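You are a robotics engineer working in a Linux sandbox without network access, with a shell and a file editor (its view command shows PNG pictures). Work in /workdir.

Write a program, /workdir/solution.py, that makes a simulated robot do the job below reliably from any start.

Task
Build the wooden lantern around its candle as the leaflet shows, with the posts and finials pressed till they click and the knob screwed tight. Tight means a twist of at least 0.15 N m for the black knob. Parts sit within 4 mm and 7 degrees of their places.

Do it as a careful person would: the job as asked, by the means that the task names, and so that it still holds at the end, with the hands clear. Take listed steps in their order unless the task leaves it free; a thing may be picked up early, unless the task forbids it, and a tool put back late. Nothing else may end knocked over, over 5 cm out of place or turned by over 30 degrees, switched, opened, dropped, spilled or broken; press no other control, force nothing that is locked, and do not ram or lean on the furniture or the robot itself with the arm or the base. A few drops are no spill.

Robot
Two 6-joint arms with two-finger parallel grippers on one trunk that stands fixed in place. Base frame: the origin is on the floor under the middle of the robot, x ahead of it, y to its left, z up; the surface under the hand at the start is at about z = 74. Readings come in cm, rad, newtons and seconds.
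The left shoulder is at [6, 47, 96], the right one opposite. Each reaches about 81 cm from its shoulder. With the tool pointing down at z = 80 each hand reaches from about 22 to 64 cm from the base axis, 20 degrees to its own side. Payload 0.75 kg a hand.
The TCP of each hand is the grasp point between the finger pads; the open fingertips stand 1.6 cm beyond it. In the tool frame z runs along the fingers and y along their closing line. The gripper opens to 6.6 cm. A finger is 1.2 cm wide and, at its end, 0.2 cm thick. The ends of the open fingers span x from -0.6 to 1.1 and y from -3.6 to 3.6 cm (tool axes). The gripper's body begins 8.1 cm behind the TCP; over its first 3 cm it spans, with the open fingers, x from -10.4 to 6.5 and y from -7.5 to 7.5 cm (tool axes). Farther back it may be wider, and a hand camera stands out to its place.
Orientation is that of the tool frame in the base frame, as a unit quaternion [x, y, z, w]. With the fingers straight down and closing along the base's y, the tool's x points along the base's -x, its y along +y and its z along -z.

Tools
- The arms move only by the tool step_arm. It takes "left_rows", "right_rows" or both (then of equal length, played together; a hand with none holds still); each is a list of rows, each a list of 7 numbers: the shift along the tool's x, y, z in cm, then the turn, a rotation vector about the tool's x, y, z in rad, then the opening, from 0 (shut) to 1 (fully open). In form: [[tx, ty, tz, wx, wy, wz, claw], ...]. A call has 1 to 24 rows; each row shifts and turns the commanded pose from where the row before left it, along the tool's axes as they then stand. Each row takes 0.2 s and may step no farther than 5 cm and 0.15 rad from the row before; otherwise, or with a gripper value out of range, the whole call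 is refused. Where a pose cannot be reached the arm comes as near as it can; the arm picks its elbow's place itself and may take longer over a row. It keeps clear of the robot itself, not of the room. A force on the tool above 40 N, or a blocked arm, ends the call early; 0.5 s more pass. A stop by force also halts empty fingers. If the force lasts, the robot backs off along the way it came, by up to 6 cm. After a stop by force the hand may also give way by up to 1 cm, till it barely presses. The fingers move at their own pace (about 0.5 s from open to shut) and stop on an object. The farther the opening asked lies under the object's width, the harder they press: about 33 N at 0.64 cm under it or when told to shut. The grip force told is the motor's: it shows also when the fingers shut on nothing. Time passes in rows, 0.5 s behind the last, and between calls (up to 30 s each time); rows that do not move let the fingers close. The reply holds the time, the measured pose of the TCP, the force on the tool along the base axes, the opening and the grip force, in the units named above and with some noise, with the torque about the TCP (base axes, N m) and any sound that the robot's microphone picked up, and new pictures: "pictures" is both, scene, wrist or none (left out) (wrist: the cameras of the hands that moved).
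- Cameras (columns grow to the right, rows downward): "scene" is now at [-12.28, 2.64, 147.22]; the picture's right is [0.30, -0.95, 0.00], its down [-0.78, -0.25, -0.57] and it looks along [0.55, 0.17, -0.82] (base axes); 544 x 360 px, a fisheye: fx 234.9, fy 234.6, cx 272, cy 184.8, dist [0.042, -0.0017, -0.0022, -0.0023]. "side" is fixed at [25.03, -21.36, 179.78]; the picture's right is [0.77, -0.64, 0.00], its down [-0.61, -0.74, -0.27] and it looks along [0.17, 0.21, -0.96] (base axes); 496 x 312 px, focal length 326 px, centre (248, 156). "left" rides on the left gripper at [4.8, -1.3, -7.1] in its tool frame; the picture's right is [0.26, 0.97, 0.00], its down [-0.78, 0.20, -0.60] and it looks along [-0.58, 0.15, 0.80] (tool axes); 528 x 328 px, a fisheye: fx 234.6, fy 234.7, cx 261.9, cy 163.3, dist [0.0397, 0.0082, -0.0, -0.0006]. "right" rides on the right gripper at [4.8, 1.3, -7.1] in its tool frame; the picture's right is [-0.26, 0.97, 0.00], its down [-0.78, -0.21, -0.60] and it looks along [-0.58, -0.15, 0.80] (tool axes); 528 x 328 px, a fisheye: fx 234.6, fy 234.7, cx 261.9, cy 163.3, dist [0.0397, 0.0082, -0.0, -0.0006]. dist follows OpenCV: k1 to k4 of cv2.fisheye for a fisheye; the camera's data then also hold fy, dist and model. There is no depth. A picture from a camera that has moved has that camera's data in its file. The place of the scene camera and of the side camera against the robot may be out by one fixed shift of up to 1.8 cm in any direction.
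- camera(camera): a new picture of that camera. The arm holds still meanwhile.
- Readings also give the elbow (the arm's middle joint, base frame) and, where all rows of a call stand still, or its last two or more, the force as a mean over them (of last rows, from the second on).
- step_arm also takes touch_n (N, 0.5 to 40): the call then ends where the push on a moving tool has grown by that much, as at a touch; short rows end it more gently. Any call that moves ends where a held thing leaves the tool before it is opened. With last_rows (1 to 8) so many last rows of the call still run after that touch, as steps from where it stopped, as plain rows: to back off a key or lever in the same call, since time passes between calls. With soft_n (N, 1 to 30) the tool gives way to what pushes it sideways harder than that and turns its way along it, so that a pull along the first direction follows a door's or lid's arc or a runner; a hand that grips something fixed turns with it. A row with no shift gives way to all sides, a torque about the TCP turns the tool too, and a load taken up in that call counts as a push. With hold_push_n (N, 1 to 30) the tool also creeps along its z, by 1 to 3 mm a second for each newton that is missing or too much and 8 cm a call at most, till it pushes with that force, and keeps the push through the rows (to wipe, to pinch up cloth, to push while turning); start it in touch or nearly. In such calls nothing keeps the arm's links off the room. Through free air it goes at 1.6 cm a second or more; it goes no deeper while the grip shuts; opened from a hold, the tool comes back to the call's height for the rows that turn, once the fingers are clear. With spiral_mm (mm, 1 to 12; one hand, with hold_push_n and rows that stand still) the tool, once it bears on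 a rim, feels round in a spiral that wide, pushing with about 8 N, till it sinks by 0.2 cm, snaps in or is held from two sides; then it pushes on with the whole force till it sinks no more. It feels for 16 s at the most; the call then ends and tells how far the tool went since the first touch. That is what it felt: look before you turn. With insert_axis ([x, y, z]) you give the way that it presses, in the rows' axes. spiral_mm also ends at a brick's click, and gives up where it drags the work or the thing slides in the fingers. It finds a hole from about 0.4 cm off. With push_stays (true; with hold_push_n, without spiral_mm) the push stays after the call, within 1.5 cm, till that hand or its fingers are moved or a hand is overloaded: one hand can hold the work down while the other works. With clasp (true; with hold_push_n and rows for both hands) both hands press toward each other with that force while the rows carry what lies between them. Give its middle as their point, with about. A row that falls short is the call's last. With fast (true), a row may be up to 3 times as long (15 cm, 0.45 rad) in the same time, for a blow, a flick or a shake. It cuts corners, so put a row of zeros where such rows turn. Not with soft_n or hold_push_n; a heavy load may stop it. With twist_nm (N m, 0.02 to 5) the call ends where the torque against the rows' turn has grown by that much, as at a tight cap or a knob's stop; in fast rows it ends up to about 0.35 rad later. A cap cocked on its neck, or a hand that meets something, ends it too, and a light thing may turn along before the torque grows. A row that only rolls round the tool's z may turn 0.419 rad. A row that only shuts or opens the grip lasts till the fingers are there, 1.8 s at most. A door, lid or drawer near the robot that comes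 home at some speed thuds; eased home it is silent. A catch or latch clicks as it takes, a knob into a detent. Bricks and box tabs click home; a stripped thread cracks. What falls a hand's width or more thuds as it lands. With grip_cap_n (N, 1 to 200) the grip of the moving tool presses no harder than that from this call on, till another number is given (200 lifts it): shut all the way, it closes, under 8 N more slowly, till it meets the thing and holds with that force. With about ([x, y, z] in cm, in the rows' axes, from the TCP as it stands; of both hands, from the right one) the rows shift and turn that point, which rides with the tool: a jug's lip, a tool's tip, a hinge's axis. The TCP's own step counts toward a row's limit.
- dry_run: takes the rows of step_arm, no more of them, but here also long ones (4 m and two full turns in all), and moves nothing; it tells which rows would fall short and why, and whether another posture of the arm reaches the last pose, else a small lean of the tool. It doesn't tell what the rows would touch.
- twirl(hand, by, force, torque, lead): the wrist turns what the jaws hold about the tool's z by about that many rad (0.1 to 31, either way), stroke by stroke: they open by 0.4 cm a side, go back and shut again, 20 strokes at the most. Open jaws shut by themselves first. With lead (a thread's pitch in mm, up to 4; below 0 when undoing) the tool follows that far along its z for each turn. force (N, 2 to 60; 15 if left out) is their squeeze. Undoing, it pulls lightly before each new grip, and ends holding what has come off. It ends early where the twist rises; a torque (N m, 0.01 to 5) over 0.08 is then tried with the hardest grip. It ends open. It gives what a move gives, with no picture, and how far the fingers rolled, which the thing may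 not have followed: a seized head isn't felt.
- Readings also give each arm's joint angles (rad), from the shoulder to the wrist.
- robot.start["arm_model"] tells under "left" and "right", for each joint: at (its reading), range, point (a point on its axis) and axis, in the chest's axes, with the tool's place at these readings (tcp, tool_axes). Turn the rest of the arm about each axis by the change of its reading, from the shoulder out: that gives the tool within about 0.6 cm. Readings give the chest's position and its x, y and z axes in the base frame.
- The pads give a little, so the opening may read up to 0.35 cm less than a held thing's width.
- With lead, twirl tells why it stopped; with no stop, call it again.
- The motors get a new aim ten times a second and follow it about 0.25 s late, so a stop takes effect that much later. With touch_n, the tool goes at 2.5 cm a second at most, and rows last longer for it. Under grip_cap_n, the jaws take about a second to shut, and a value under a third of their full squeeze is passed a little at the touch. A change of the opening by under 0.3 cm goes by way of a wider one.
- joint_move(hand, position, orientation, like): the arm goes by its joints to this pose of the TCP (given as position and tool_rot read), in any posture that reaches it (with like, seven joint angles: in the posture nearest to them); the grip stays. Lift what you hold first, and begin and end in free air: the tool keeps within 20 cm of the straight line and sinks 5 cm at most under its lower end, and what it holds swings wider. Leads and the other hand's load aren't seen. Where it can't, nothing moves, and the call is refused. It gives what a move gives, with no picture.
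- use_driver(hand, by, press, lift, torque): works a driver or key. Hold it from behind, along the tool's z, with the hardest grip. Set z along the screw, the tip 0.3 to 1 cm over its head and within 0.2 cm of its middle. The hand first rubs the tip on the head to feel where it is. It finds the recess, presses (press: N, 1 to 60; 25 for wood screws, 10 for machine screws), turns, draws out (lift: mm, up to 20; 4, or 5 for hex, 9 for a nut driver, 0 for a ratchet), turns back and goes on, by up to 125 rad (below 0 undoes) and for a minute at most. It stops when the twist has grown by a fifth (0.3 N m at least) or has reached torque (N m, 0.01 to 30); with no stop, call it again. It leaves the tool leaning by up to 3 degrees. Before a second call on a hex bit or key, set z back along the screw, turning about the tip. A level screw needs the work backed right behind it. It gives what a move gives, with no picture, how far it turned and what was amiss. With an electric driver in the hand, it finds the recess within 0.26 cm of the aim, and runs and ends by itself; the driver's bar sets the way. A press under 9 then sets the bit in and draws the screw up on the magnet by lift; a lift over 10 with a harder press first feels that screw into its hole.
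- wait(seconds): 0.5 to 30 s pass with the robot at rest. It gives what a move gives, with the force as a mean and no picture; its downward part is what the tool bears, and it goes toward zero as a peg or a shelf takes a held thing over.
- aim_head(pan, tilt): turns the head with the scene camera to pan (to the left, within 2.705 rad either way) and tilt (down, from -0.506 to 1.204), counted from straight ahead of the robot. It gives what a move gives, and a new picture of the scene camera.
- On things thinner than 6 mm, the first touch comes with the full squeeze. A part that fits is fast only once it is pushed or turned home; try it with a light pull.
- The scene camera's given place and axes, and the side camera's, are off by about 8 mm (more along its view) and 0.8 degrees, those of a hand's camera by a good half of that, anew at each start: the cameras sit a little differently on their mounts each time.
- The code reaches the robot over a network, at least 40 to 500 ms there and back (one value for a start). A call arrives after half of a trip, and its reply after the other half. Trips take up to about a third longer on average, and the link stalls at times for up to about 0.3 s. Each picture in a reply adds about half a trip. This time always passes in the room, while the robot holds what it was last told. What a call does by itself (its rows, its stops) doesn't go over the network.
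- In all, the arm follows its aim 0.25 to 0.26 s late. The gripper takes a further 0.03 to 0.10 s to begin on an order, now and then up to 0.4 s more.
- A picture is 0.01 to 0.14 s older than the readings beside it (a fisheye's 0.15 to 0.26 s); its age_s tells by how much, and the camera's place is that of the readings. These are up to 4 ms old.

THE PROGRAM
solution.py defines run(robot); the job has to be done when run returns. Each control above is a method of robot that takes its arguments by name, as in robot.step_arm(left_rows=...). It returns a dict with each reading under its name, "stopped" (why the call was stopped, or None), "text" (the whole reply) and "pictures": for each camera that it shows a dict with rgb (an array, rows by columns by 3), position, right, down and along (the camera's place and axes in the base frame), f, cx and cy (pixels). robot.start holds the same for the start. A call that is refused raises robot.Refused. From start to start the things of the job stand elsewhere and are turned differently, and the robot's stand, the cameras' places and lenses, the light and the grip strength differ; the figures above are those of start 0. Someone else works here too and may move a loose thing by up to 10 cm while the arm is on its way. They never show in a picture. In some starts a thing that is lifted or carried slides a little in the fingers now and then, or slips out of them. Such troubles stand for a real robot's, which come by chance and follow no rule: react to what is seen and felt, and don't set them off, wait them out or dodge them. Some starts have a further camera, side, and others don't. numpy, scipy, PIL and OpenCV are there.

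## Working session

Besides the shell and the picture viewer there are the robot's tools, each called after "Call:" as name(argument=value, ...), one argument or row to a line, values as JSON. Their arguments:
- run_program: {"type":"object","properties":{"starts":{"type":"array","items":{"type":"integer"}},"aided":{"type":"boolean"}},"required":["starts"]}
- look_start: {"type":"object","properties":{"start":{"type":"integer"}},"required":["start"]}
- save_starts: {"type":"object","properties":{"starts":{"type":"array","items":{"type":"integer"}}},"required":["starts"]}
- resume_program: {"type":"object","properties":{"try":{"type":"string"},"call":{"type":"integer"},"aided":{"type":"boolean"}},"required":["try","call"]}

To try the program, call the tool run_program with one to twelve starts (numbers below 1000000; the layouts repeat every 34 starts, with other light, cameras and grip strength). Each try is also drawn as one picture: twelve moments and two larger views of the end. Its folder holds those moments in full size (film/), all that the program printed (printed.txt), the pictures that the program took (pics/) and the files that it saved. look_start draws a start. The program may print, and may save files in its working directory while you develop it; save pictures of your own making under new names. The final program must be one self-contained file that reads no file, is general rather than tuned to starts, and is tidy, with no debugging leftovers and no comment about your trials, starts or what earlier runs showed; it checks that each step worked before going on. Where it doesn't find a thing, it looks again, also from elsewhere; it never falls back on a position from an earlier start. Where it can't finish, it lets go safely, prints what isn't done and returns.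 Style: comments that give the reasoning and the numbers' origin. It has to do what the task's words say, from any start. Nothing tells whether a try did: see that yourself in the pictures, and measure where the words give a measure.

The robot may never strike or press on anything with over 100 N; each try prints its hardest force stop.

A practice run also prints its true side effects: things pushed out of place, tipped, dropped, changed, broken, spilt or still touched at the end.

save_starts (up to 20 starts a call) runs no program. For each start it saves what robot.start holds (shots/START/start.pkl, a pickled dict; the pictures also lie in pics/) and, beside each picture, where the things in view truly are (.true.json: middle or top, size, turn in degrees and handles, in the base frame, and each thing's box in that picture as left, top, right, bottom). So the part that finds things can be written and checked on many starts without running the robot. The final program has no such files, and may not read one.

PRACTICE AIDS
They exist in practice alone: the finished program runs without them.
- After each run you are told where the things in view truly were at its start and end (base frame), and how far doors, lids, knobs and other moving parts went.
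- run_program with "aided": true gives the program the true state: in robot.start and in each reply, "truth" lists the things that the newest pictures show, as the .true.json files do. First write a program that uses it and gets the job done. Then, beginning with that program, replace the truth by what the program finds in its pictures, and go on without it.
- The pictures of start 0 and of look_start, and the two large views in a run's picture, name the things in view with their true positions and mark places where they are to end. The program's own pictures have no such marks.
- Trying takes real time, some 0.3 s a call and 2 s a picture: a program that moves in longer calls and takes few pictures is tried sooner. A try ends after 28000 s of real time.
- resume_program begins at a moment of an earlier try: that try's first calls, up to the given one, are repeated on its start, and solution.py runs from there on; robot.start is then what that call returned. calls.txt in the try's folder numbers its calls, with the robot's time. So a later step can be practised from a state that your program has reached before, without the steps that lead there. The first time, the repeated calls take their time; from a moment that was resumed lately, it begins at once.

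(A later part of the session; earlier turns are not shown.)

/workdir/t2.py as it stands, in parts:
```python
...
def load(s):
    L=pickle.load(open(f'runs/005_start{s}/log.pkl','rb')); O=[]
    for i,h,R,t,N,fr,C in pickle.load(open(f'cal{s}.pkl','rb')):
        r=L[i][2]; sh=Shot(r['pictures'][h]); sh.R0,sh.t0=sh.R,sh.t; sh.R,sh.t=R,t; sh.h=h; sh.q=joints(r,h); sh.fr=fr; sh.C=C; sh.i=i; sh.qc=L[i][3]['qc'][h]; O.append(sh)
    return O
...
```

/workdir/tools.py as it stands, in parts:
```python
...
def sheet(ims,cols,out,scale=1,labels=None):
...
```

Call:
run_program(
  starts=[34,35,36,37,38,39,40,41,42,43,44,45],
  aided=true,
)

```text
start 34: the program ran to its end; ended at 68 s after 25 calls; force stops 0; side effects: none; picture: runs/009_start34/film.png
truly, at the start (base frame, cm): lantern base middle [54.4, -6.9, 75.3], turned -86.0 degrees; candle dish middle [63.8, -39.1, 74.7], turned -91.0 degrees; battery candle middle [66.8, -32.1, 78.4], turned -176.0 degrees; cross panel middle [41.4, 31.3, 80.9], turned -91.0 degrees; cross panel middle [46.6, 31.3, 80.9], turned -91.0 degrees; cross panel middle [51.8, 31.2, 80.9], turned -91.0 degrees; cross panel middle [57.0, 31.2, 80.9], turned -91.0 degrees; roof plate middle [45.5, -28.2, 79.6], turned -32.0 degrees; large roof block middle [29.8, -14.6, 74.6], turned 75.0 degrees; medium roof block middle [47.1, -43.8, 75.1], turned -52.0 degrees; small roof block middle [49.3, -18.2, 74.6], turned 28.0 degrees; white bead middle [44.3, 4.8, 74.9], turned 149.0 degrees; corner post middle [41.3, 18.3, 82.0], turned -91.0 degrees; corner post middle [46.5, 18.3, 82.0], turned -91.0 degrees; corner post middle [51.7, 18.2, 82.0], turned -91.0 degrees; corner post middle [56.9, 18.2, 82.0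], turned -91.0 degrees
truly, at the end (base frame, cm): lantern base middle [54.4, -6.9, 75.3], turned -86.0 degrees; candle dish middle [63.8, -39.1, 74.7], turned -91.0 degrees; battery candle middle [66.8, -32.1, 78.4], turned -176.0 degrees; cross panel middle [41.4, 31.3, 80.9], turned -91.0 degrees; cross panel middle [46.6, 31.3, 80.9], turned -91.0 degrees; cross panel middle [51.8, 31.2, 80.9], turned -91.0 degrees; cross panel middle [57.0, 31.2, 80.9], turned -91.0 degrees; roof plate middle [45.5, -28.2, 79.6], turned -32.0 degrees; large roof block middle [29.8, -14.6, 74.6], turned 75.0 degrees; medium roof block middle [47.1, -43.8, 75.1], turned -52.0 degrees; small roof block middle [49.3, -18.2, 74.6], turned 28.0 degrees; white bead middle [44.3, 4.8, 74.9], turned 149.0 degrees; corner post middle [41.3, 18.3, 82.0], turned -91.0 degrees; corner post middle [46.5, 18.3, 82.0], turned -91.0 degrees; corner post middle [51.7, 18.2, 82.0], turned -91.0 degrees; corner post middle [56.9, 18.2, 82.0], turned -91.0 degrees

start 35: the program ran to its end; ended at 68 s after 25 calls; force stops 0; side effects: none; picture: runs/009_start35/film.png
truly, at the start (base frame, cm): lantern base middle [62.3, 10.3, 75.3], turned 137.0 degrees; candle dish middle [45.8, -20.0, 75.2], turned 93.0 degrees; battery candle middle [71.9, -31.9, 78.4], turned 27.0 degrees; cross panel middle [50.7, 43.7, 80.9], turned -85.0 degrees; cross panel middle [55.8, 44.1, 80.9], turned -85.0 degrees; cross panel middle [61.0, 44.5, 80.9], turned -85.0 degrees; cross panel middle [66.2, 44.9, 80.9], turned -85.0 degrees; roof plate middle [64.9, -13.9, 79.6], turned -26.0 degrees; large roof block middle [44.8, 11.9, 74.6], turned 48.0 degrees; medium roof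 block middle [51.6, -9.4, 75.1], turned -81.0 degrees; small roof block middle [58.8, -37.4, 74.6], turned -99.0 degrees; white bead middle [52.6, 26.8, 75.4], turned -150.0 degrees; corner post middle [51.7, 30.7, 82.0], turned -85.0 degrees; corner post middle [56.9, 31.1, 82.0], turned -85.0 degrees; corner post middle [62.1, 31.6, 82.0], turned -85.0 degrees; corner post middle [67.2, 32.0, 82.0], turned -85.0 degrees
truly, at the end (base frame, cm): lantern base middle [62.3, 10.3, 75.3], turned 137.0 degrees; candle dish middle [45.8, -20.0, 75.2], turned 93.0 degrees; battery candle middle [71.9, -31.9, 78.4], turned 27.0 degrees; cross panel middle [50.7, 43.7, 80.9], turned -85.0 degrees; cross panel middle [55.8, 44.1, 80.9], turned -85.0 degrees; cross panel middle [61.0, 44.5, 80.9], turned -85.0 degrees; cross panel middle [66.2, 44.9, 80.9], turned -85.0 degrees; roof plate middle [64.9, -13.9, 79.6], turned -26.0 degrees; large roof block middle [44.8, 11.9, 74.6], turned 48.0 degrees; medium roof block middle [51.6, -9.4, 75.1], turned -81.0 degrees; small roof block middle [58.8, -37.4, 74.6], turned -99.0 degrees; white bead middle [52.6, 26.8, 75.4], turned -150.0 degrees; corner post middle [51.7, 30.7, 82.0], turned -85.0 degrees; corner post middle [56.9, 31.1, 82.0], turned -85.0 degrees; corner post middle [62.1, 31.6, 82.0], turned -85.0 degrees; corner post middle [67.2, 32.0, 82.0], turned -85.0 degrees

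start 36: the program ran to its end; ended at 74 s after 25 calls; force stops 0; side effects: none; picture: runs/009_start36/film.png
truly, at the start (base frame, cm): lantern base middle [53.9, -1.3, 75.3], turned 23.0 degrees; candle dish middle [36.0, -36.9, 75.2], turned -161.0 degrees; battery candle middle [39.4, -29.5, 78.9], turned -95.0 degrees; cross panel middle [45.7, 35.9, 80.9], turned -85.0 degrees; cross panel middle [50.8, 36.3, 80.9], turned -85.0 degrees; cross panel middle [56.0, 36.8, 80.9], turned -85.0 degrees; cross panel middle [61.2, 37.2, 80.9], turned -85.0 degrees; roof plate middle [54.2, -27.6, 79.6], turned 94.0 degrees; large roof block middle [38.9, -19.6, 75.1], turned 14.0 degrees; medium roof block middle [34.9, -47.8, 74.6], turned 176.0 degrees; small roof block middle [47.7, -51.6, 74.6], turned -83.0 degrees; white bead middle [32.5, 12.5, 74.9], turned 45.0 degrees; corner post middle [46.8, 22.9, 82.0], turned -85.0 degrees; corner post middle [52.0, 23.4, 82.0], turned -85.0 degrees; corner post middle [57.1, 23.8, 82.0], turned -85.0 degrees; corner post middle [62.3, 24.2, 82.0], turned -85.0 degrees
truly, at the end (base frame, cm): lantern base middle [53.9, -1.3, 75.3], turned 23.0 degrees; candle dish middle [36.0, -36.9, 75.2], turned -161.0 degrees; battery candle middle [39.4, -29.5, 78.9], turned -95.0 degrees; cross panel middle [45.7, 35.9, 80.9], turned -85.0 degrees; cross panel middle [50.8, 36.3, 80.9], turned -85.0 degrees; cross panel middle [56.0, 36.8, 80.9], turned -85.0 degrees; cross panel middle [61.2, 37.2, 80.9], turned -85.0 degrees; roof plate middle [54.2, -27.6, 79.6], turned 94.0 degrees; large roof block middle [38.9, -19.6, 75.1], turned 14.0 degrees; medium roof block middle [34.9, -47.8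, 74.6], turned 176.0 degrees; small roof block middle [47.7, -51.6, 74.6], turned -83.0 degrees; white bead middle [32.5, 12.5, 74.9], turned 45.0 degrees; corner post middle [46.8, 22.9, 82.0], turned -85.0 degrees; corner post middle [52.0, 23.4, 82.0], turned -85.0 degrees; corner post middle [57.1, 23.8, 82.0], turned -85.0 degrees; corner post middle [62.3, 24.2, 82.0], turned -85.0 degrees

start 37: the program ran to its end; ended at 75 s after 25 calls; force stops 0; side effects: none; picture: runs/009_start37/film.png
truly, at the start (base frame, cm): lantern base middle [54.3, 2.7, 75.3], turned -54.0 degrees; candle dish middle [60.8, -51.4, 74.7], turned -48.0 degrees; battery candle middle [67.2, -29.3, 78.4], turned -83.0 degrees; cross panel middle [44.0, 34.5, 80.9], turned -90.0 degrees; cross panel middle [49.2, 34.5, 80.9], turned -90.0 degrees; cross panel middle [54.4, 34.5, 80.9], turned -90.0 degrees; cross panel middle [59.6, 34.5, 80.9], turned -90.0 degrees; roof plate middle [38.7, -42.7, 79.5], turned -173.0 degrees; medium roof block middle [37.2, -39.2, 75.1], turned 162.0 degrees; small roof block middle [37.6, -26.9, 75.1], turned 174.0 degrees; white bead middle [47.4, 49.7, 74.9], turned -102.0 degrees; corner post middle [44.0, 21.5, 82.0], turned -90.0 degrees; corner post middle [49.2, 21.5, 82.0], turned -90.0 degrees; corner post middle [54.4, 21.5, 82.0], turned -90.0 degrees; corner post middle [59.6, 21.5, 82.0], turned -90.0 degrees; black knob middle [35.2, 4.6, 75.5], turned 58.0 degrees
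truly, at the end (base frame, cm): lantern base middle [54.3, 2.7, 75.3], turned -54.0 degrees; candle dish middle [60.8, -51.4, 74.7], turned -48.0 degrees; battery candle middle [67.2, -29.3, 78.4], turned -83.0 degrees; cross panel middle [44.0, 34.5, 80.9], turned -90.0 degrees; cross panel middle [49.2, 34.5, 80.9], turned -90.0 degrees; cross panel middle [54.4, 34.5, 80.9], turned -90.0 degrees; cross panel middle [59.6, 34.5, 80.9], turned -90.0 degrees; roof plate middle [38.7, -42.7, 79.5], turned -173.0 degrees; large roof block middle [40.0, -47.5, 74.6], turned 162.0 degrees; small roof block middle [37.6, -26.9, 75.1], turned 174.0 degrees; white bead middle [47.4, 49.7, 74.9], turned -102.0 degrees; corner post middle [44.0, 21.5, 82.0], turned -90.0 degrees; corner post middle [49.2, 21.5, 82.0], turned -90.0 degrees; corner post middle [54.4, 21.5, 82.0], turned -90.0 degrees; corner post middle [59.6, 21.5, 82.0], turned -90.0 degrees; black knob middle [35.2, 4.6, 75.5], turned 58.0 degrees

start 38: the program ran to its end; ended at 73 s after 25 calls; force stops 0; side effects: none; picture: runs/009_start38/film.png
truly, at the start (base frame, cm): lantern base middle [57.9, -11.3, 75.3], turned -50.0 degrees; candle dish middle [65.7, -48.1, 75.2], turned -21.0 degrees; battery candle middle [57.3, -56.2, 78.4], turned 81.0 degrees; cross panel middle [49.4, 22.1, 80.9], turned -91.0 degrees; cross panel middle [54.6, 22.0, 80.9], turned -91.0 degrees; cross panel middle [59.8, 21.9, 80.9], turned -91.0 degrees; cross panel middle [65.0, 21.8, 80.9], turned -91.0 degrees; roof plate middle [64.0, -32.8, 79.6], turned 28.0 degrees; large roof block middle [42.4, -5.2, 74.6], turned 110.0 degrees; medium roof block middle [40.5, -60.7,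 74.6], turned -5.0 degrees; small roof block middle [43.7, -13.0, 74.6], turned 39.0 degrees; white bead middle [40.2, 28.3, 75.4], turned 34.0 degrees; corner post middle [49.2, 9.1, 82.0], turned -91.0 degrees; corner post middle [54.4, 9.0, 82.0], turned -91.0 degrees; corner post middle [59.6, 8.9, 82.0], turned -91.0 degrees; corner post middle [64.8, 8.8, 82.0], turned -91.0 degrees
truly, at the end (base frame, cm): lantern base middle [57.9, -11.3, 75.3], turned -50.0 degrees; candle dish middle [65.7, -48.1, 75.2], turned -21.0 degrees; battery candle middle [57.3, -56.2, 78.4], turned 81.0 degrees; cross panel middle [49.4, 22.1, 80.9], turned -91.0 degrees; cross panel middle [54.6, 22.0, 80.9], turned -91.0 degrees; cross panel middle [59.8, 21.9, 80.9], turned -91.0 degrees; cross panel middle [65.0, 21.8, 80.9], turned -91.0 degrees; roof plate middle [64.0, -32.8, 79.6], turned 28.0 degrees; large roof block middle [42.4, -5.2, 74.6], turned 110.0 degrees; medium roof block middle [40.5, -60.7, 74.6], turned -5.0 degrees; small roof block middle [43.7, -13.0, 74.6], turned 39.0 degrees; white bead middle [40.2, 28.3, 75.4], turned 34.0 degrees; corner post middle [49.2, 9.1, 82.0], turned -91.0 degrees; corner post middle [54.4, 9.0, 82.0], turned -91.0 degrees; corner post middle [59.6, 8.9, 82.0], turned -91.0 degrees; corner post middle [64.8, 8.8, 82.0], turned -91.0 degrees

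start 39: the program ran to its end; ended at 72 s after 25 calls; force stops 0; side effects: none; picture: runs/009_start39/film.png
truly, at the start (base frame, cm): lantern base middle [54.9, 1.0, 75.3], turned 11.0 degrees; candle dish middle [48.6, -35.3, 75.2], turned 93.0 degrees; battery candle middle [56.8, -34.4, 78.9], turned -153.0 degrees; cross panel middle [38.5, 36.9, 80.9], turned -93.0 degrees; cross panel middle [43.7, 36.6, 80.9], turned -93.0 degrees; cross panel middle [48.9, 36.3, 80.9], turned -93.0 degrees; cross panel middle [54.1, 36.0, 80.9], turned -93.0 degrees; roof plate middle [52.8, -19.4, 79.6], turned -178.0 degrees; large roof block middle [28.9, -4.3, 74.6], turned 148.0 degrees; medium roof block middle [41.7, -3.4, 74.6], turned -158.0 degrees; small roof block middle [33.5, -38.8, 75.1], turned 25.0 degrees; white bead middle [31.5, 42.7, 75.4], turned -122.0 degrees; corner post middle [37.8, 23.9, 82.0], turned -93.0 degrees; corner post middle [43.0, 23.6, 82.0], turned -93.0 degrees; corner post middle [48.2, 23.3, 82.0], turned -93.0 degrees; corner post middle [53.4, 23.0, 82.0], turned -93.0 degrees
truly, at the end (base frame, cm): lantern base middle [54.9, 1.0, 75.3], turned 11.0 degrees; candle dish middle [48.6, -35.3, 75.2], turned 93.0 degrees; battery candle middle [56.8, -34.4, 78.9], turned -153.0 degrees; cross panel middle [38.5, 36.9, 80.9], turned -93.0 degrees; cross panel middle [43.7, 36.6, 80.9], turned -93.0 degrees; cross panel middle [48.9, 36.3, 80.9], turned -93.0 degrees; cross panel middle [54.1, 36.0, 80.9], turned -93.0 degrees; roof plate middle [52.8, -19.4, 79.6], turned -178.0 degrees; large roof block middle [28.9, -4.3, 74.6], turned 148.0 degrees; medium roof block middle [41.7, -3.4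, 74.6], turned -158.0 degrees; small roof block middle [33.5, -38.8, 75.1], turned 25.0 degrees; white bead middle [31.5, 42.7, 75.4], turned -122.0 degrees; corner post middle [37.8, 23.9, 82.0], turned -93.0 degrees; corner post middle [43.0, 23.6, 82.0], turned -93.0 degrees; corner post middle [48.2, 23.3, 82.0], turned -93.0 degrees; corner post middle [53.4, 23.0, 82.0], turned -93.0 degrees

start 40: the program ran to its end; ended at 69 s after 25 calls; force stops 0; side effects: none; picture: runs/009_start40/film.png
truly, at the start (base frame, cm): lantern base middle [47.7, -7.6, 75.3], turned -20.0 degrees; candle dish middle [48.3, -43.7, 75.2], turned -34.0 degrees; battery candle middle [50.1, -53.3, 78.4], turned -121.0 degrees; cross panel middle [44.9, 27.9, 80.9], turned -87.0 degrees; cross panel middle [50.1, 28.1, 80.9], turned -87.0 degrees; cross panel middle [55.3, 28.4, 80.9], turned -87.0 degrees; cross panel middle [60.5, 28.6, 80.9], turned -87.0 degrees; roof plate middle [60.1, -25.6, 79.6], turned -91.0 degrees; large roof block middle [47.1, -26.4, 75.1], turned 55.0 degrees; medium roof block middle [32.6, -12.6, 74.6], turned -138.0 degrees; small roof block middle [69.7, -47.8, 74.6], turned -40.0 degrees; white bead middle [42.3, 40.9, 74.9], turned 13.0 degrees; corner post middle [45.5, 14.9, 82.0], turned -87.0 degrees; corner post middle [50.7, 15.1, 82.0], turned -87.0 degrees; corner post middle [55.9, 15.4, 82.0], turned -87.0 degrees; corner post middle [61.1, 15.6, 82.0], turned -87.0 degrees
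truly, at the end (base frame, cm): lantern base middle [47.7, -7.6, 75.3], turned -20.0 degrees; candle dish middle [48.3, -43.7, 75.2], turned -34.0 degrees; battery candle middle [50.1, -53.3, 78.4], turned -121.0 degrees; cross panel middle [44.9, 27.9, 80.9], turned -87.0 degrees; cross panel middle [50.1, 28.1, 80.9], turned -87.0 degrees; cross panel middle [55.3, 28.4, 80.9], turned -87.0 degrees; cross panel middle [60.5, 28.6, 80.9], turned -87.0 degrees; roof plate middle [60.1, -25.6, 79.6], turned -91.0 degrees; large roof block middle [47.1, -26.4, 75.1], turned 55.0 degrees; medium roof block middle [32.6, -12.6, 74.6], turned -138.0 degrees; small roof block middle [69.7, -47.8, 74.6], turned -40.0 degrees; white bead middle [42.3, 40.9, 74.9], turned 13.0 degrees; corner post middle [45.5, 14.9, 82.0], turned -87.0 degrees; corner post middle [50.7, 15.1, 82.0], turned -87.0 degrees; corner post middle [55.9, 15.4, 82.0], turned -87.0 degrees; corner post middle [61.1, 15.6, 82.0], turned -87.0 degrees

start 41: the program ran to its end; ended at 68 s after 25 calls; force stops 0; side effects: none; picture: runs/009_start41/film.png
truly, at the start (base frame, cm): lantern base middle [59.2, -3.1, 75.3], turned 100.0 degrees; candle dish middle [38.5, -31.1, 75.2], turned 135.0 degrees; battery candle middle [69.4, -35.9, 78.4], turned 180.0 degrees; cross panel middle [46.9, 28.1, 80.9], turned -91.0 degrees; cross panel middle [52.1, 28.0, 80.9], turned -91.0 degrees; cross panel middle [57.3, 27.9, 80.9], turned -91.0 degrees; cross panel middle [62.5, 27.8, 80.9], turned -91.0 degrees; roof plate middle [52.3, -25.1, 79.6], turned -17.0 degrees; large roof block middle [31.8, -4.7, 74.6], turned -152.0 degrees; medium roof block middle [69.3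, -46.7, 74.6], turned -122.0 degrees; small roof block middle [44.6, -45.8, 75.1], turned -147.0 degrees; white bead middle [34.1, 2.6, 74.9], turned -127.0 degrees; corner post middle [46.6, 15.1, 82.0], turned -91.0 degrees; corner post middle [51.8, 15.0, 82.0], turned -91.0 degrees; corner post middle [57.0, 14.9, 82.0], turned -91.0 degrees; corner post middle [62.2, 14.8, 82.0], turned -91.0 degrees
truly, at the end (base frame, cm): lantern base middle [59.2, -3.1, 75.3], turned 100.0 degrees; candle dish middle [38.5, -31.1, 75.2], turned 135.0 degrees; battery candle middle [69.4, -35.9, 78.4], turned 180.0 degrees; cross panel middle [46.9, 28.1, 80.9], turned -91.0 degrees; cross panel middle [52.1, 28.0, 80.9], turned -91.0 degrees; cross panel middle [57.3, 27.9, 80.9], turned -91.0 degrees; cross panel middle [62.5, 27.8, 80.9], turned -91.0 degrees; roof plate middle [52.3, -25.1, 79.6], turned -17.0 degrees; large roof block middle [31.8, -4.7, 74.6], turned -152.0 degrees; medium roof block middle [69.3, -46.7, 74.6], turned -122.0 degrees; small roof block middle [44.6, -45.8, 75.1], turned -147.0 degrees; white bead middle [34.1, 2.6, 74.9], turned -127.0 degrees; corner post middle [46.6, 15.1, 82.0], turned -91.0 degrees; corner post middle [51.8, 15.0, 82.0], turned -91.0 degrees; corner post middle [57.0, 14.9, 82.0], turned -91.0 degrees; corner post middle [62.2, 14.8, 82.0], turned -91.0 degrees

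start 42: the program ran to its end; ended at 75 s after 25 calls; force stops 0; side effects: none; picture: runs/009_start42/film.png
truly, at the start (base frame, cm): lantern base middle [49.6, 10.0, 75.3], turned 99.0 degrees; candle dish middle [67.6, -26.0, 74.7], turned -72.0 degrees; battery candle middle [60.3, -7.2, 78.4], turned -152.0 degrees; cross panel middle [38.1, 40.7, 80.9], turned -86.0 degrees; cross panel middle [43.3, 41.1, 80.9], turned -86.0 degrees; cross panel middle [48.5, 41.4, 80.9], turned -86.0 degrees; cross panel middle [53.7, 41.8, 80.9], turned -86.0 degrees; roof plate middle [42.4, -30.7, 79.4], turned -93.0 degrees; large roof block middle [31.7, -7.4, 74.6], turned 90.0 degrees; medium roof block middle [36.7, -29.4, 75.1], turned -69.0 degrees; small roof block middle [54.6, -45.7, 74.6], turned 84.0 degrees; white bead middle [42.3, 33.8, 75.4], turned -6.0 degrees; corner post middle [39.1, 27.7, 82.0], turned -86.0 degrees; corner post middle [44.2, 28.1, 82.0], turned -86.0 degrees; corner post middle [49.4, 28.5, 82.0], turned -86.0 degrees; corner post middle [54.6, 28.8, 82.0], turned -86.0 degrees
truly, at the end (base frame, cm): lantern base middle [49.6, 10.0, 75.3], turned 99.0 degrees; candle dish middle [67.6, -26.0, 74.7], turned -72.0 degrees; battery candle middle [60.3, -7.2, 78.4], turned -152.0 degrees; cross panel middle [38.1, 40.7, 80.9], turned -86.0 degrees; cross panel middle [43.3, 41.1, 80.9], turned -86.0 degrees; cross panel middle [48.5, 41.4, 80.9], turned -86.0 degrees; cross panel middle [53.7, 41.8, 80.9], turned -86.0 degrees; roof plate middle [42.4, -30.7, 79.4], turned -93.0 degrees; large roof block middle [31.7, -7.4, 74.6], turned 90.0 degrees; medium roof block middle [36.7, -29.4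, 75.1], turned -69.0 degrees; small roof block middle [54.6, -45.7, 74.6], turned 84.0 degrees; white bead middle [42.3, 33.8, 75.4], turned -6.0 degrees; corner post middle [39.1, 27.7, 82.0], turned -86.0 degrees; corner post middle [44.2, 28.1, 82.0], turned -86.0 degrees; corner post middle [49.4, 28.5, 82.0], turned -86.0 degrees; corner post middle [54.6, 28.8, 82.0], turned -86.0 degrees

start 43: the program ran to its end; ended at 66 s after 25 calls; force stops 0; side effects: none; picture: runs/009_start43/film.png
truly, at the start (base frame, cm): lantern base middle [62.2, 11.0, 75.3], turned -81.0 degrees; candle dish middle [43.1, -27.6, 75.2], turned 164.0 degrees; battery candle middle [55.6, -9.4, 78.9], turned -27.0 degrees; cross panel middle [50.9, 47.0, 80.9], turned -86.0 degrees; cross panel middle [56.1, 47.4, 80.9], turned -86.0 degrees; cross panel middle [61.3, 47.7, 80.9], turned -86.0 degrees; cross panel middle [66.5, 48.1, 80.9], turned -86.0 degrees; roof plate middle [53.9, -29.1, 79.2], turned 97.0 degrees; large roof block middle [46.5, 6.6, 74.6], turned 126.0 degrees; medium roof block middle [38.6, 16.3, 74.6], turned 173.0 degrees; small roof block middle [49.1, -9.7, 75.1], turned 4.0 degrees; white bead middle [45.9, 50.5, 75.4], turned 9.0 degrees; corner post middle [51.9, 34.0, 82.0], turned -86.0 degrees; corner post middle [57.1, 34.4, 82.0], turned -86.0 degrees; corner post middle [62.2, 34.8, 82.0], turned -86.0 degrees; corner post middle [67.4, 35.2, 82.0], turned -86.0 degrees
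truly, at the end (base frame, cm): lantern base middle [62.2, 11.0, 75.3], turned -81.0 degrees; candle dish middle [43.1, -27.6, 75.2], turned 164.0 degrees; battery candle middle [55.6, -9.4, 78.9], turned -27.0 degrees; cross panel middle [50.9, 47.0, 80.9], turned -86.0 degrees; cross panel middle [56.1, 47.4, 80.9], turned -86.0 degrees; cross panel middle [61.3, 47.7, 80.9], turned -86.0 degrees; cross panel middle [66.5, 48.1, 80.9], turned -86.0 degrees; roof plate middle [53.9, -29.1, 79.2], turned 97.0 degrees; large roof block middle [46.5, 6.6, 74.6], turned 126.0 degrees; medium roof block middle [38.6, 16.3, 74.6], turned 173.0 degrees; small roof block middle [49.1, -9.7, 75.1], turned 4.0 degrees; white bead middle [45.9, 50.5, 75.4], turned 9.0 degrees; corner post middle [51.9, 34.0, 82.0], turned -86.0 degrees; corner post middle [57.1, 34.4, 82.0], turned -86.0 degrees; corner post middle [62.2, 34.8, 82.0], turned -86.0 degrees; corner post middle [67.4, 35.2, 82.0], turned -86.0 degrees

start 44: the program ran to its end; ended at 67 s after 25 calls; force stops 0; side effects: none; picture: runs/009_start44/film.png
truly, at the start (base frame, cm): lantern base middle [50.1, -5.2, 75.3], turned -180.0 degrees; candle dish middle [35.3, -54.0, 74.7], turned 108.0 degrees; battery candle middle [41.1, -17.8, 78.4], turned -174.0 degrees; cross panel middle [46.1, 33.9, 80.9], turned -96.0 degrees; cross panel middle [51.3, 33.4, 80.9], turned -96.0 degrees; cross panel middle [56.5, 32.9, 80.9], turned -96.0 degrees; cross panel middle [61.6, 32.3, 80.9], turned -96.0 degrees; roof plate middle [56.2, -24.4, 79.6], turned -93.0 degrees; large roof block middle [41.3, -29.0, 75.1], turned -176.0 degrees; medium roof block middle [31.6, -12.6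, 74.6], turned 93.0 degrees; small roof block middle [59.4, -55.3, 74.6], turned -88.0 degrees; white bead middle [54.3, 11.7, 74.9], turned -124.0 degrees; corner post middle [44.8, 21.0, 82.0], turned -96.0 degrees; corner post middle [50.0, 20.5, 82.0], turned -96.0 degrees; corner post middle [55.1, 19.9, 82.0], turned -96.0 degrees; corner post middle [60.3, 19.4, 82.0], turned -96.0 degrees
truly, at the end (base frame, cm): lantern base middle [50.1, -5.2, 75.3], turned -180.0 degrees; candle dish middle [35.3, -54.0, 74.7], turned 108.0 degrees; battery candle middle [41.1, -17.8, 78.4], turned -174.0 degrees; cross panel middle [46.1, 33.9, 80.9], turned -96.0 degrees; cross panel middle [51.3, 33.4, 80.9], turned -96.0 degrees; cross panel middle [56.5, 32.9, 80.9], turned -96.0 degrees; cross panel middle [61.6, 32.3, 80.9], turned -96.0 degrees; roof plate middle [56.2, -24.4, 79.6], turned -93.0 degrees; large roof block middle [41.3, -29.0, 75.1], turned -176.0 degrees; medium roof block middle [31.6, -12.6, 74.6], turned 93.0 degrees; small roof block middle [59.4, -55.3, 74.6], turned -88.0 degrees; white bead middle [54.3, 11.7, 74.9], turned -124.0 degrees; corner post middle [44.8, 21.0, 82.0], turned -96.0 degrees; corner post middle [50.0, 20.5, 82.0], turned -96.0 degrees; corner post middle [55.1, 19.9, 82.0], turned -96.0 degrees; corner post middle [60.3, 19.4, 82.0], turned -96.0 degrees

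start 45: the program ran to its end; ended at 65 s after 25 calls; force stops 0; side effects: none; picture: runs/009_start45/film.png
truly, at the start (base frame, cm): lantern base middle [41.8, -4.0, 75.3], turned -174.0 degrees; candle dish middle [40.1, -28.7, 75.2], turned 87.0 degrees; battery candle middle [33.3, -49.0, 78.4], turned -76.0 degrees; cross panel middle [40.1, 34.2, 80.9], turned -91.0 degrees; cross panel middle [45.3, 34.2, 80.9], turned -91.0 degrees; cross panel middle [50.5, 34.1, 80.9], turned -91.0 degrees; cross panel middle [55.7, 34.1, 80.9], turned -91.0 degrees; roof plate middle [58.6, -46.9, 79.0], turned -103.0 degrees; large roof block middle [46.1, -38.2, 75.1], turned 163.0 degrees; medium roof block middle [56.9, -11.3, 74.6], turned 93.0 degrees; small roof block middle [55.9, -31.5, 75.1], turned -49.0 degrees; white bead middle [51.9, 43.6, 74.9], turned 101.0 degrees; corner post middle [40.0, 21.2, 82.0], turned -91.0 degrees; corner post middle [45.2, 21.2, 82.0], turned -91.0 degrees; corner post middle [50.4, 21.1, 82.0], turned -91.0 degrees; corner post middle [55.6, 21.1, 82.0], turned -91.0 degrees
truly, at the end (base frame, cm): lantern base middle [41.8, -4.0, 75.3], turned -174.0 degrees; candle dish middle [40.1, -28.7, 75.2], turned 87.0 degrees; battery candle middle [33.3, -49.0, 78.4], turned -76.0 degrees; cross panel middle [40.1, 34.2, 80.9], turned -91.0 degrees; cross panel middle [45.3, 34.2, 80.9], turned -91.0 degrees; cross panel middle [50.5, 34.1, 80.9], turned -91.0 degrees; cross panel middle [55.7, 34.1, 80.9], turned -91.0 degrees; roof plate middle [58.6, -46.9, 79.0], turned -103.0 degrees; large roof block middle [46.1, -38.2, 75.1], turned 163.0 degrees; medium roof block middle [56.9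, -11.3, 74.6], turned 93.0 degrees; small roof block middle [55.9, -31.5, 75.1], turned -49.0 degrees; white bead middle [51.9, 43.6, 74.9], turned 101.0 degrees; corner post middle [40.0, 21.2, 82.0], turned -91.0 degrees; corner post middle [45.2, 21.2, 82.0], turned -91.0 degrees; corner post middle [50.4, 21.1, 82.0], turned -91.0 degrees; corner post middle [55.6, 21.1, 82.0], turned -91.0 degrees
```

```bash
cd /workdir; cat > dev.py <<'EOF'
import pickle,glob,os,json,numpy as np
from PIL import Image
from tools import sheet,truth
np.set_printoptions(precision=2,suppress=True,linewidth=200)
def rundir(s,n=None):
    return sorted(glob.glob(f'/workdir/runs/{"*" if n is None else "%03d"%n}_start{s}'))[-1]
def oldlog(d):
    L=pickle.load(open(d+'/log.pkl','rb'))
    for i,e in enumerate(L):
        for c,p in e[2].get('pictures',{}).items():
            if 'rgb' not in p: p['rgb']=np.array(Image.open(f'{d}/pics/{i:03d}_{c}.png').convert('RGB'))
    return L
EOF
ls runs/009_start34/pics | head -30 | tr '\n' ' '; python - <<'EOF'
from dev import *
L=oldlog(rundir(35))
ims=[(i,c,p['rgb']) for i,e in enumerate(L) if i for c,p in e[2].get('pictures',{}).items()]
sheet([x[2] for x in ims],4,'v/a.png',.85,[x[:2] for x in ims])
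EOF
```

```text
000_left.json 000_left.png 000_right.json 000_right.png 000_scene.json 000_scene.png 000_side.json 000_side.png 004_scene.json 004_scene.png 005_left.json 005_left.png 006_left.json 006_left.png 007_left.json 007_left.png 009_left.json 009_left.png 010_left.json 010_left.png 012_left.json 012_left.png 013_left.json 013_left.png 014_left.json 014_left.png 016_left.json 016_left.png 017_left.json 017_left.png Traceback (most recent call last):
  File "<stdin>", line 2, in <module>
  File "/workdir/dev.py", line 11, in oldlog
    if 'rgb' not in p: p['rgb']=np.array(Image.open(f'{d}/pics/{i:03d}_{c}.png').convert('RGB'))
                                         ~~~~~~~~~~^^^^^^^^^^^^^^^^^^^^^^^^^^^^^
    fp = builtins.open(filename, "rb")
FileNotFoundError: [Errno 2] No such file or directory: '/workdir/runs/009_start35/pics/003_scene.png'
```

View /workdir/v/a.png

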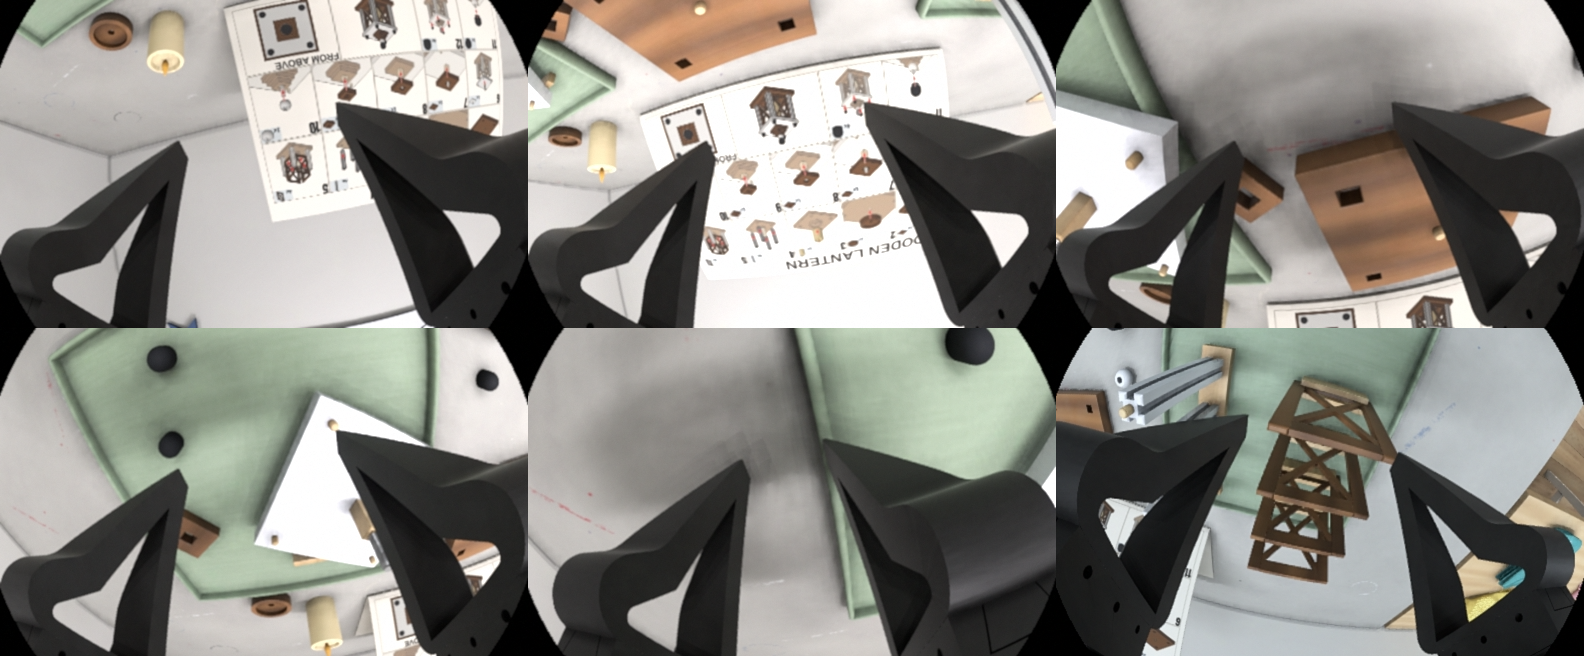

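```bash
cd /workdir; python - <<'EOF'
import re
s=open('dev.py').read()
s=s[:s.index('def oldlog')]+'''def attach(d,replies):
    F={c:iter(sorted(glob.glob(f'{d}/pics/*_{c}.png'),key=lambda f:int(os.path.basename(f).split('_')[0]))) for c in('left','right','scene','side')}
    for r in replies:
        for c,p in r.get('pictures',{}).items():
            p['file']=next(F[c]); p['rgb']=np.array(Image.open(p['file']).convert('RGB'))
def oldlog(d):
    L=pickle.load(open(d+'/log.pkl','rb')); attach(d,[e[2] for e in L]); return L
'''
open('dev.py','w').write(s)
from dev import *
L=oldlog(rundir(35))
ims=[(i,c,p['rgb']) for i,e in enumerate(L) if i for c,p in e[2].get('pictures',{}).items()]
ims=[x for k,x in enumerate(ims) if k not in(9,19,20,10)][:16]
sheet([x[2] for x in ims],4,'v/a.png',.85,[x[:2] for x in ims])
EOF
```

```text
(no output)
```

View /workdir/v/a.png

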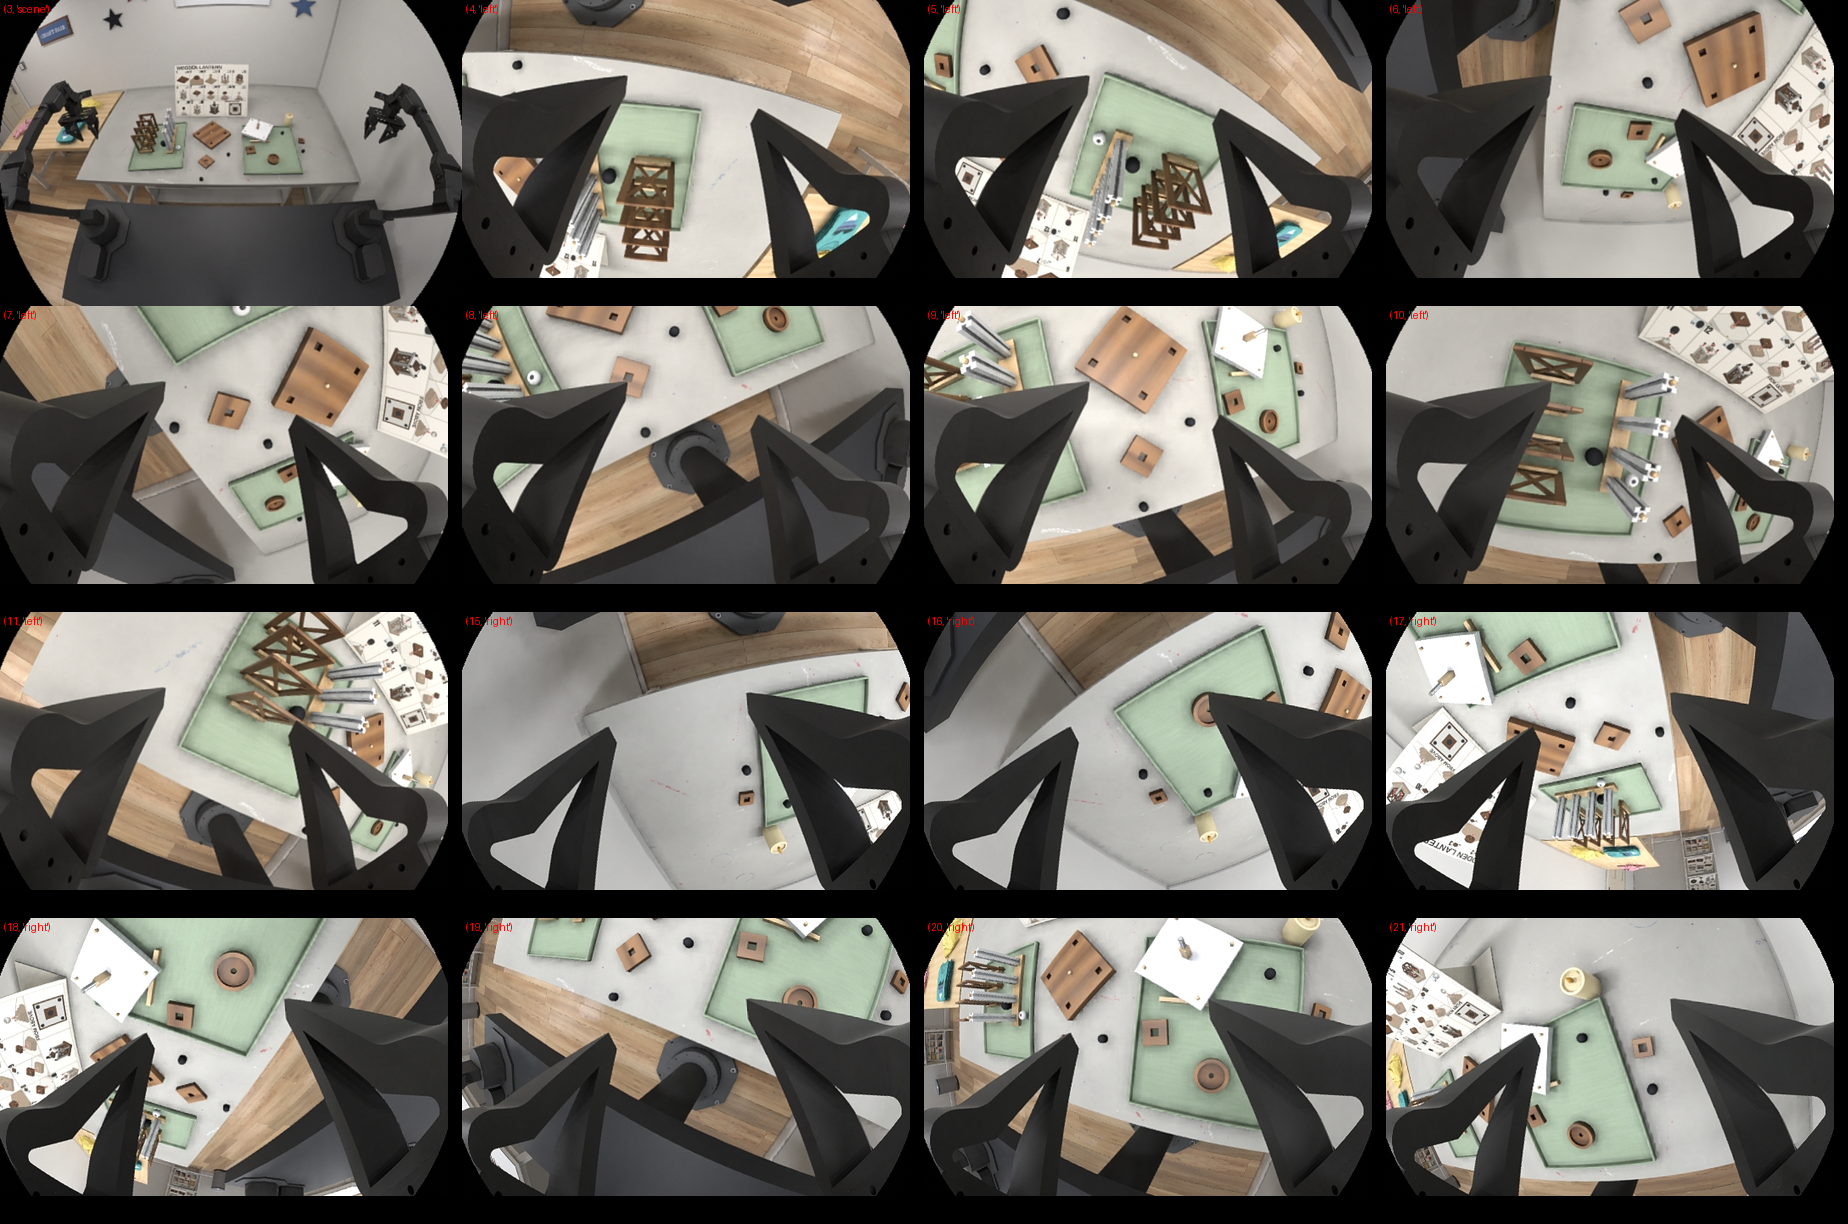

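```bash
cd /workdir; python - <<'EOF'
from dev import *
ims=[];lab=[]
for s in range(34,46):
    L=oldlog(rundir(s))
    P=[(i,c,p['rgb']) for i,e in enumerate(L) if i for c,p in e[2].get('pictures',{}).items()]
    for k in (6,16): ims.append(P[k][2][:280,40:490]); lab.append((s,)+P[k][:2])
sheet(ims,5,'v/a.png',.85,lab)
EOF
```

```text
(no output)
```

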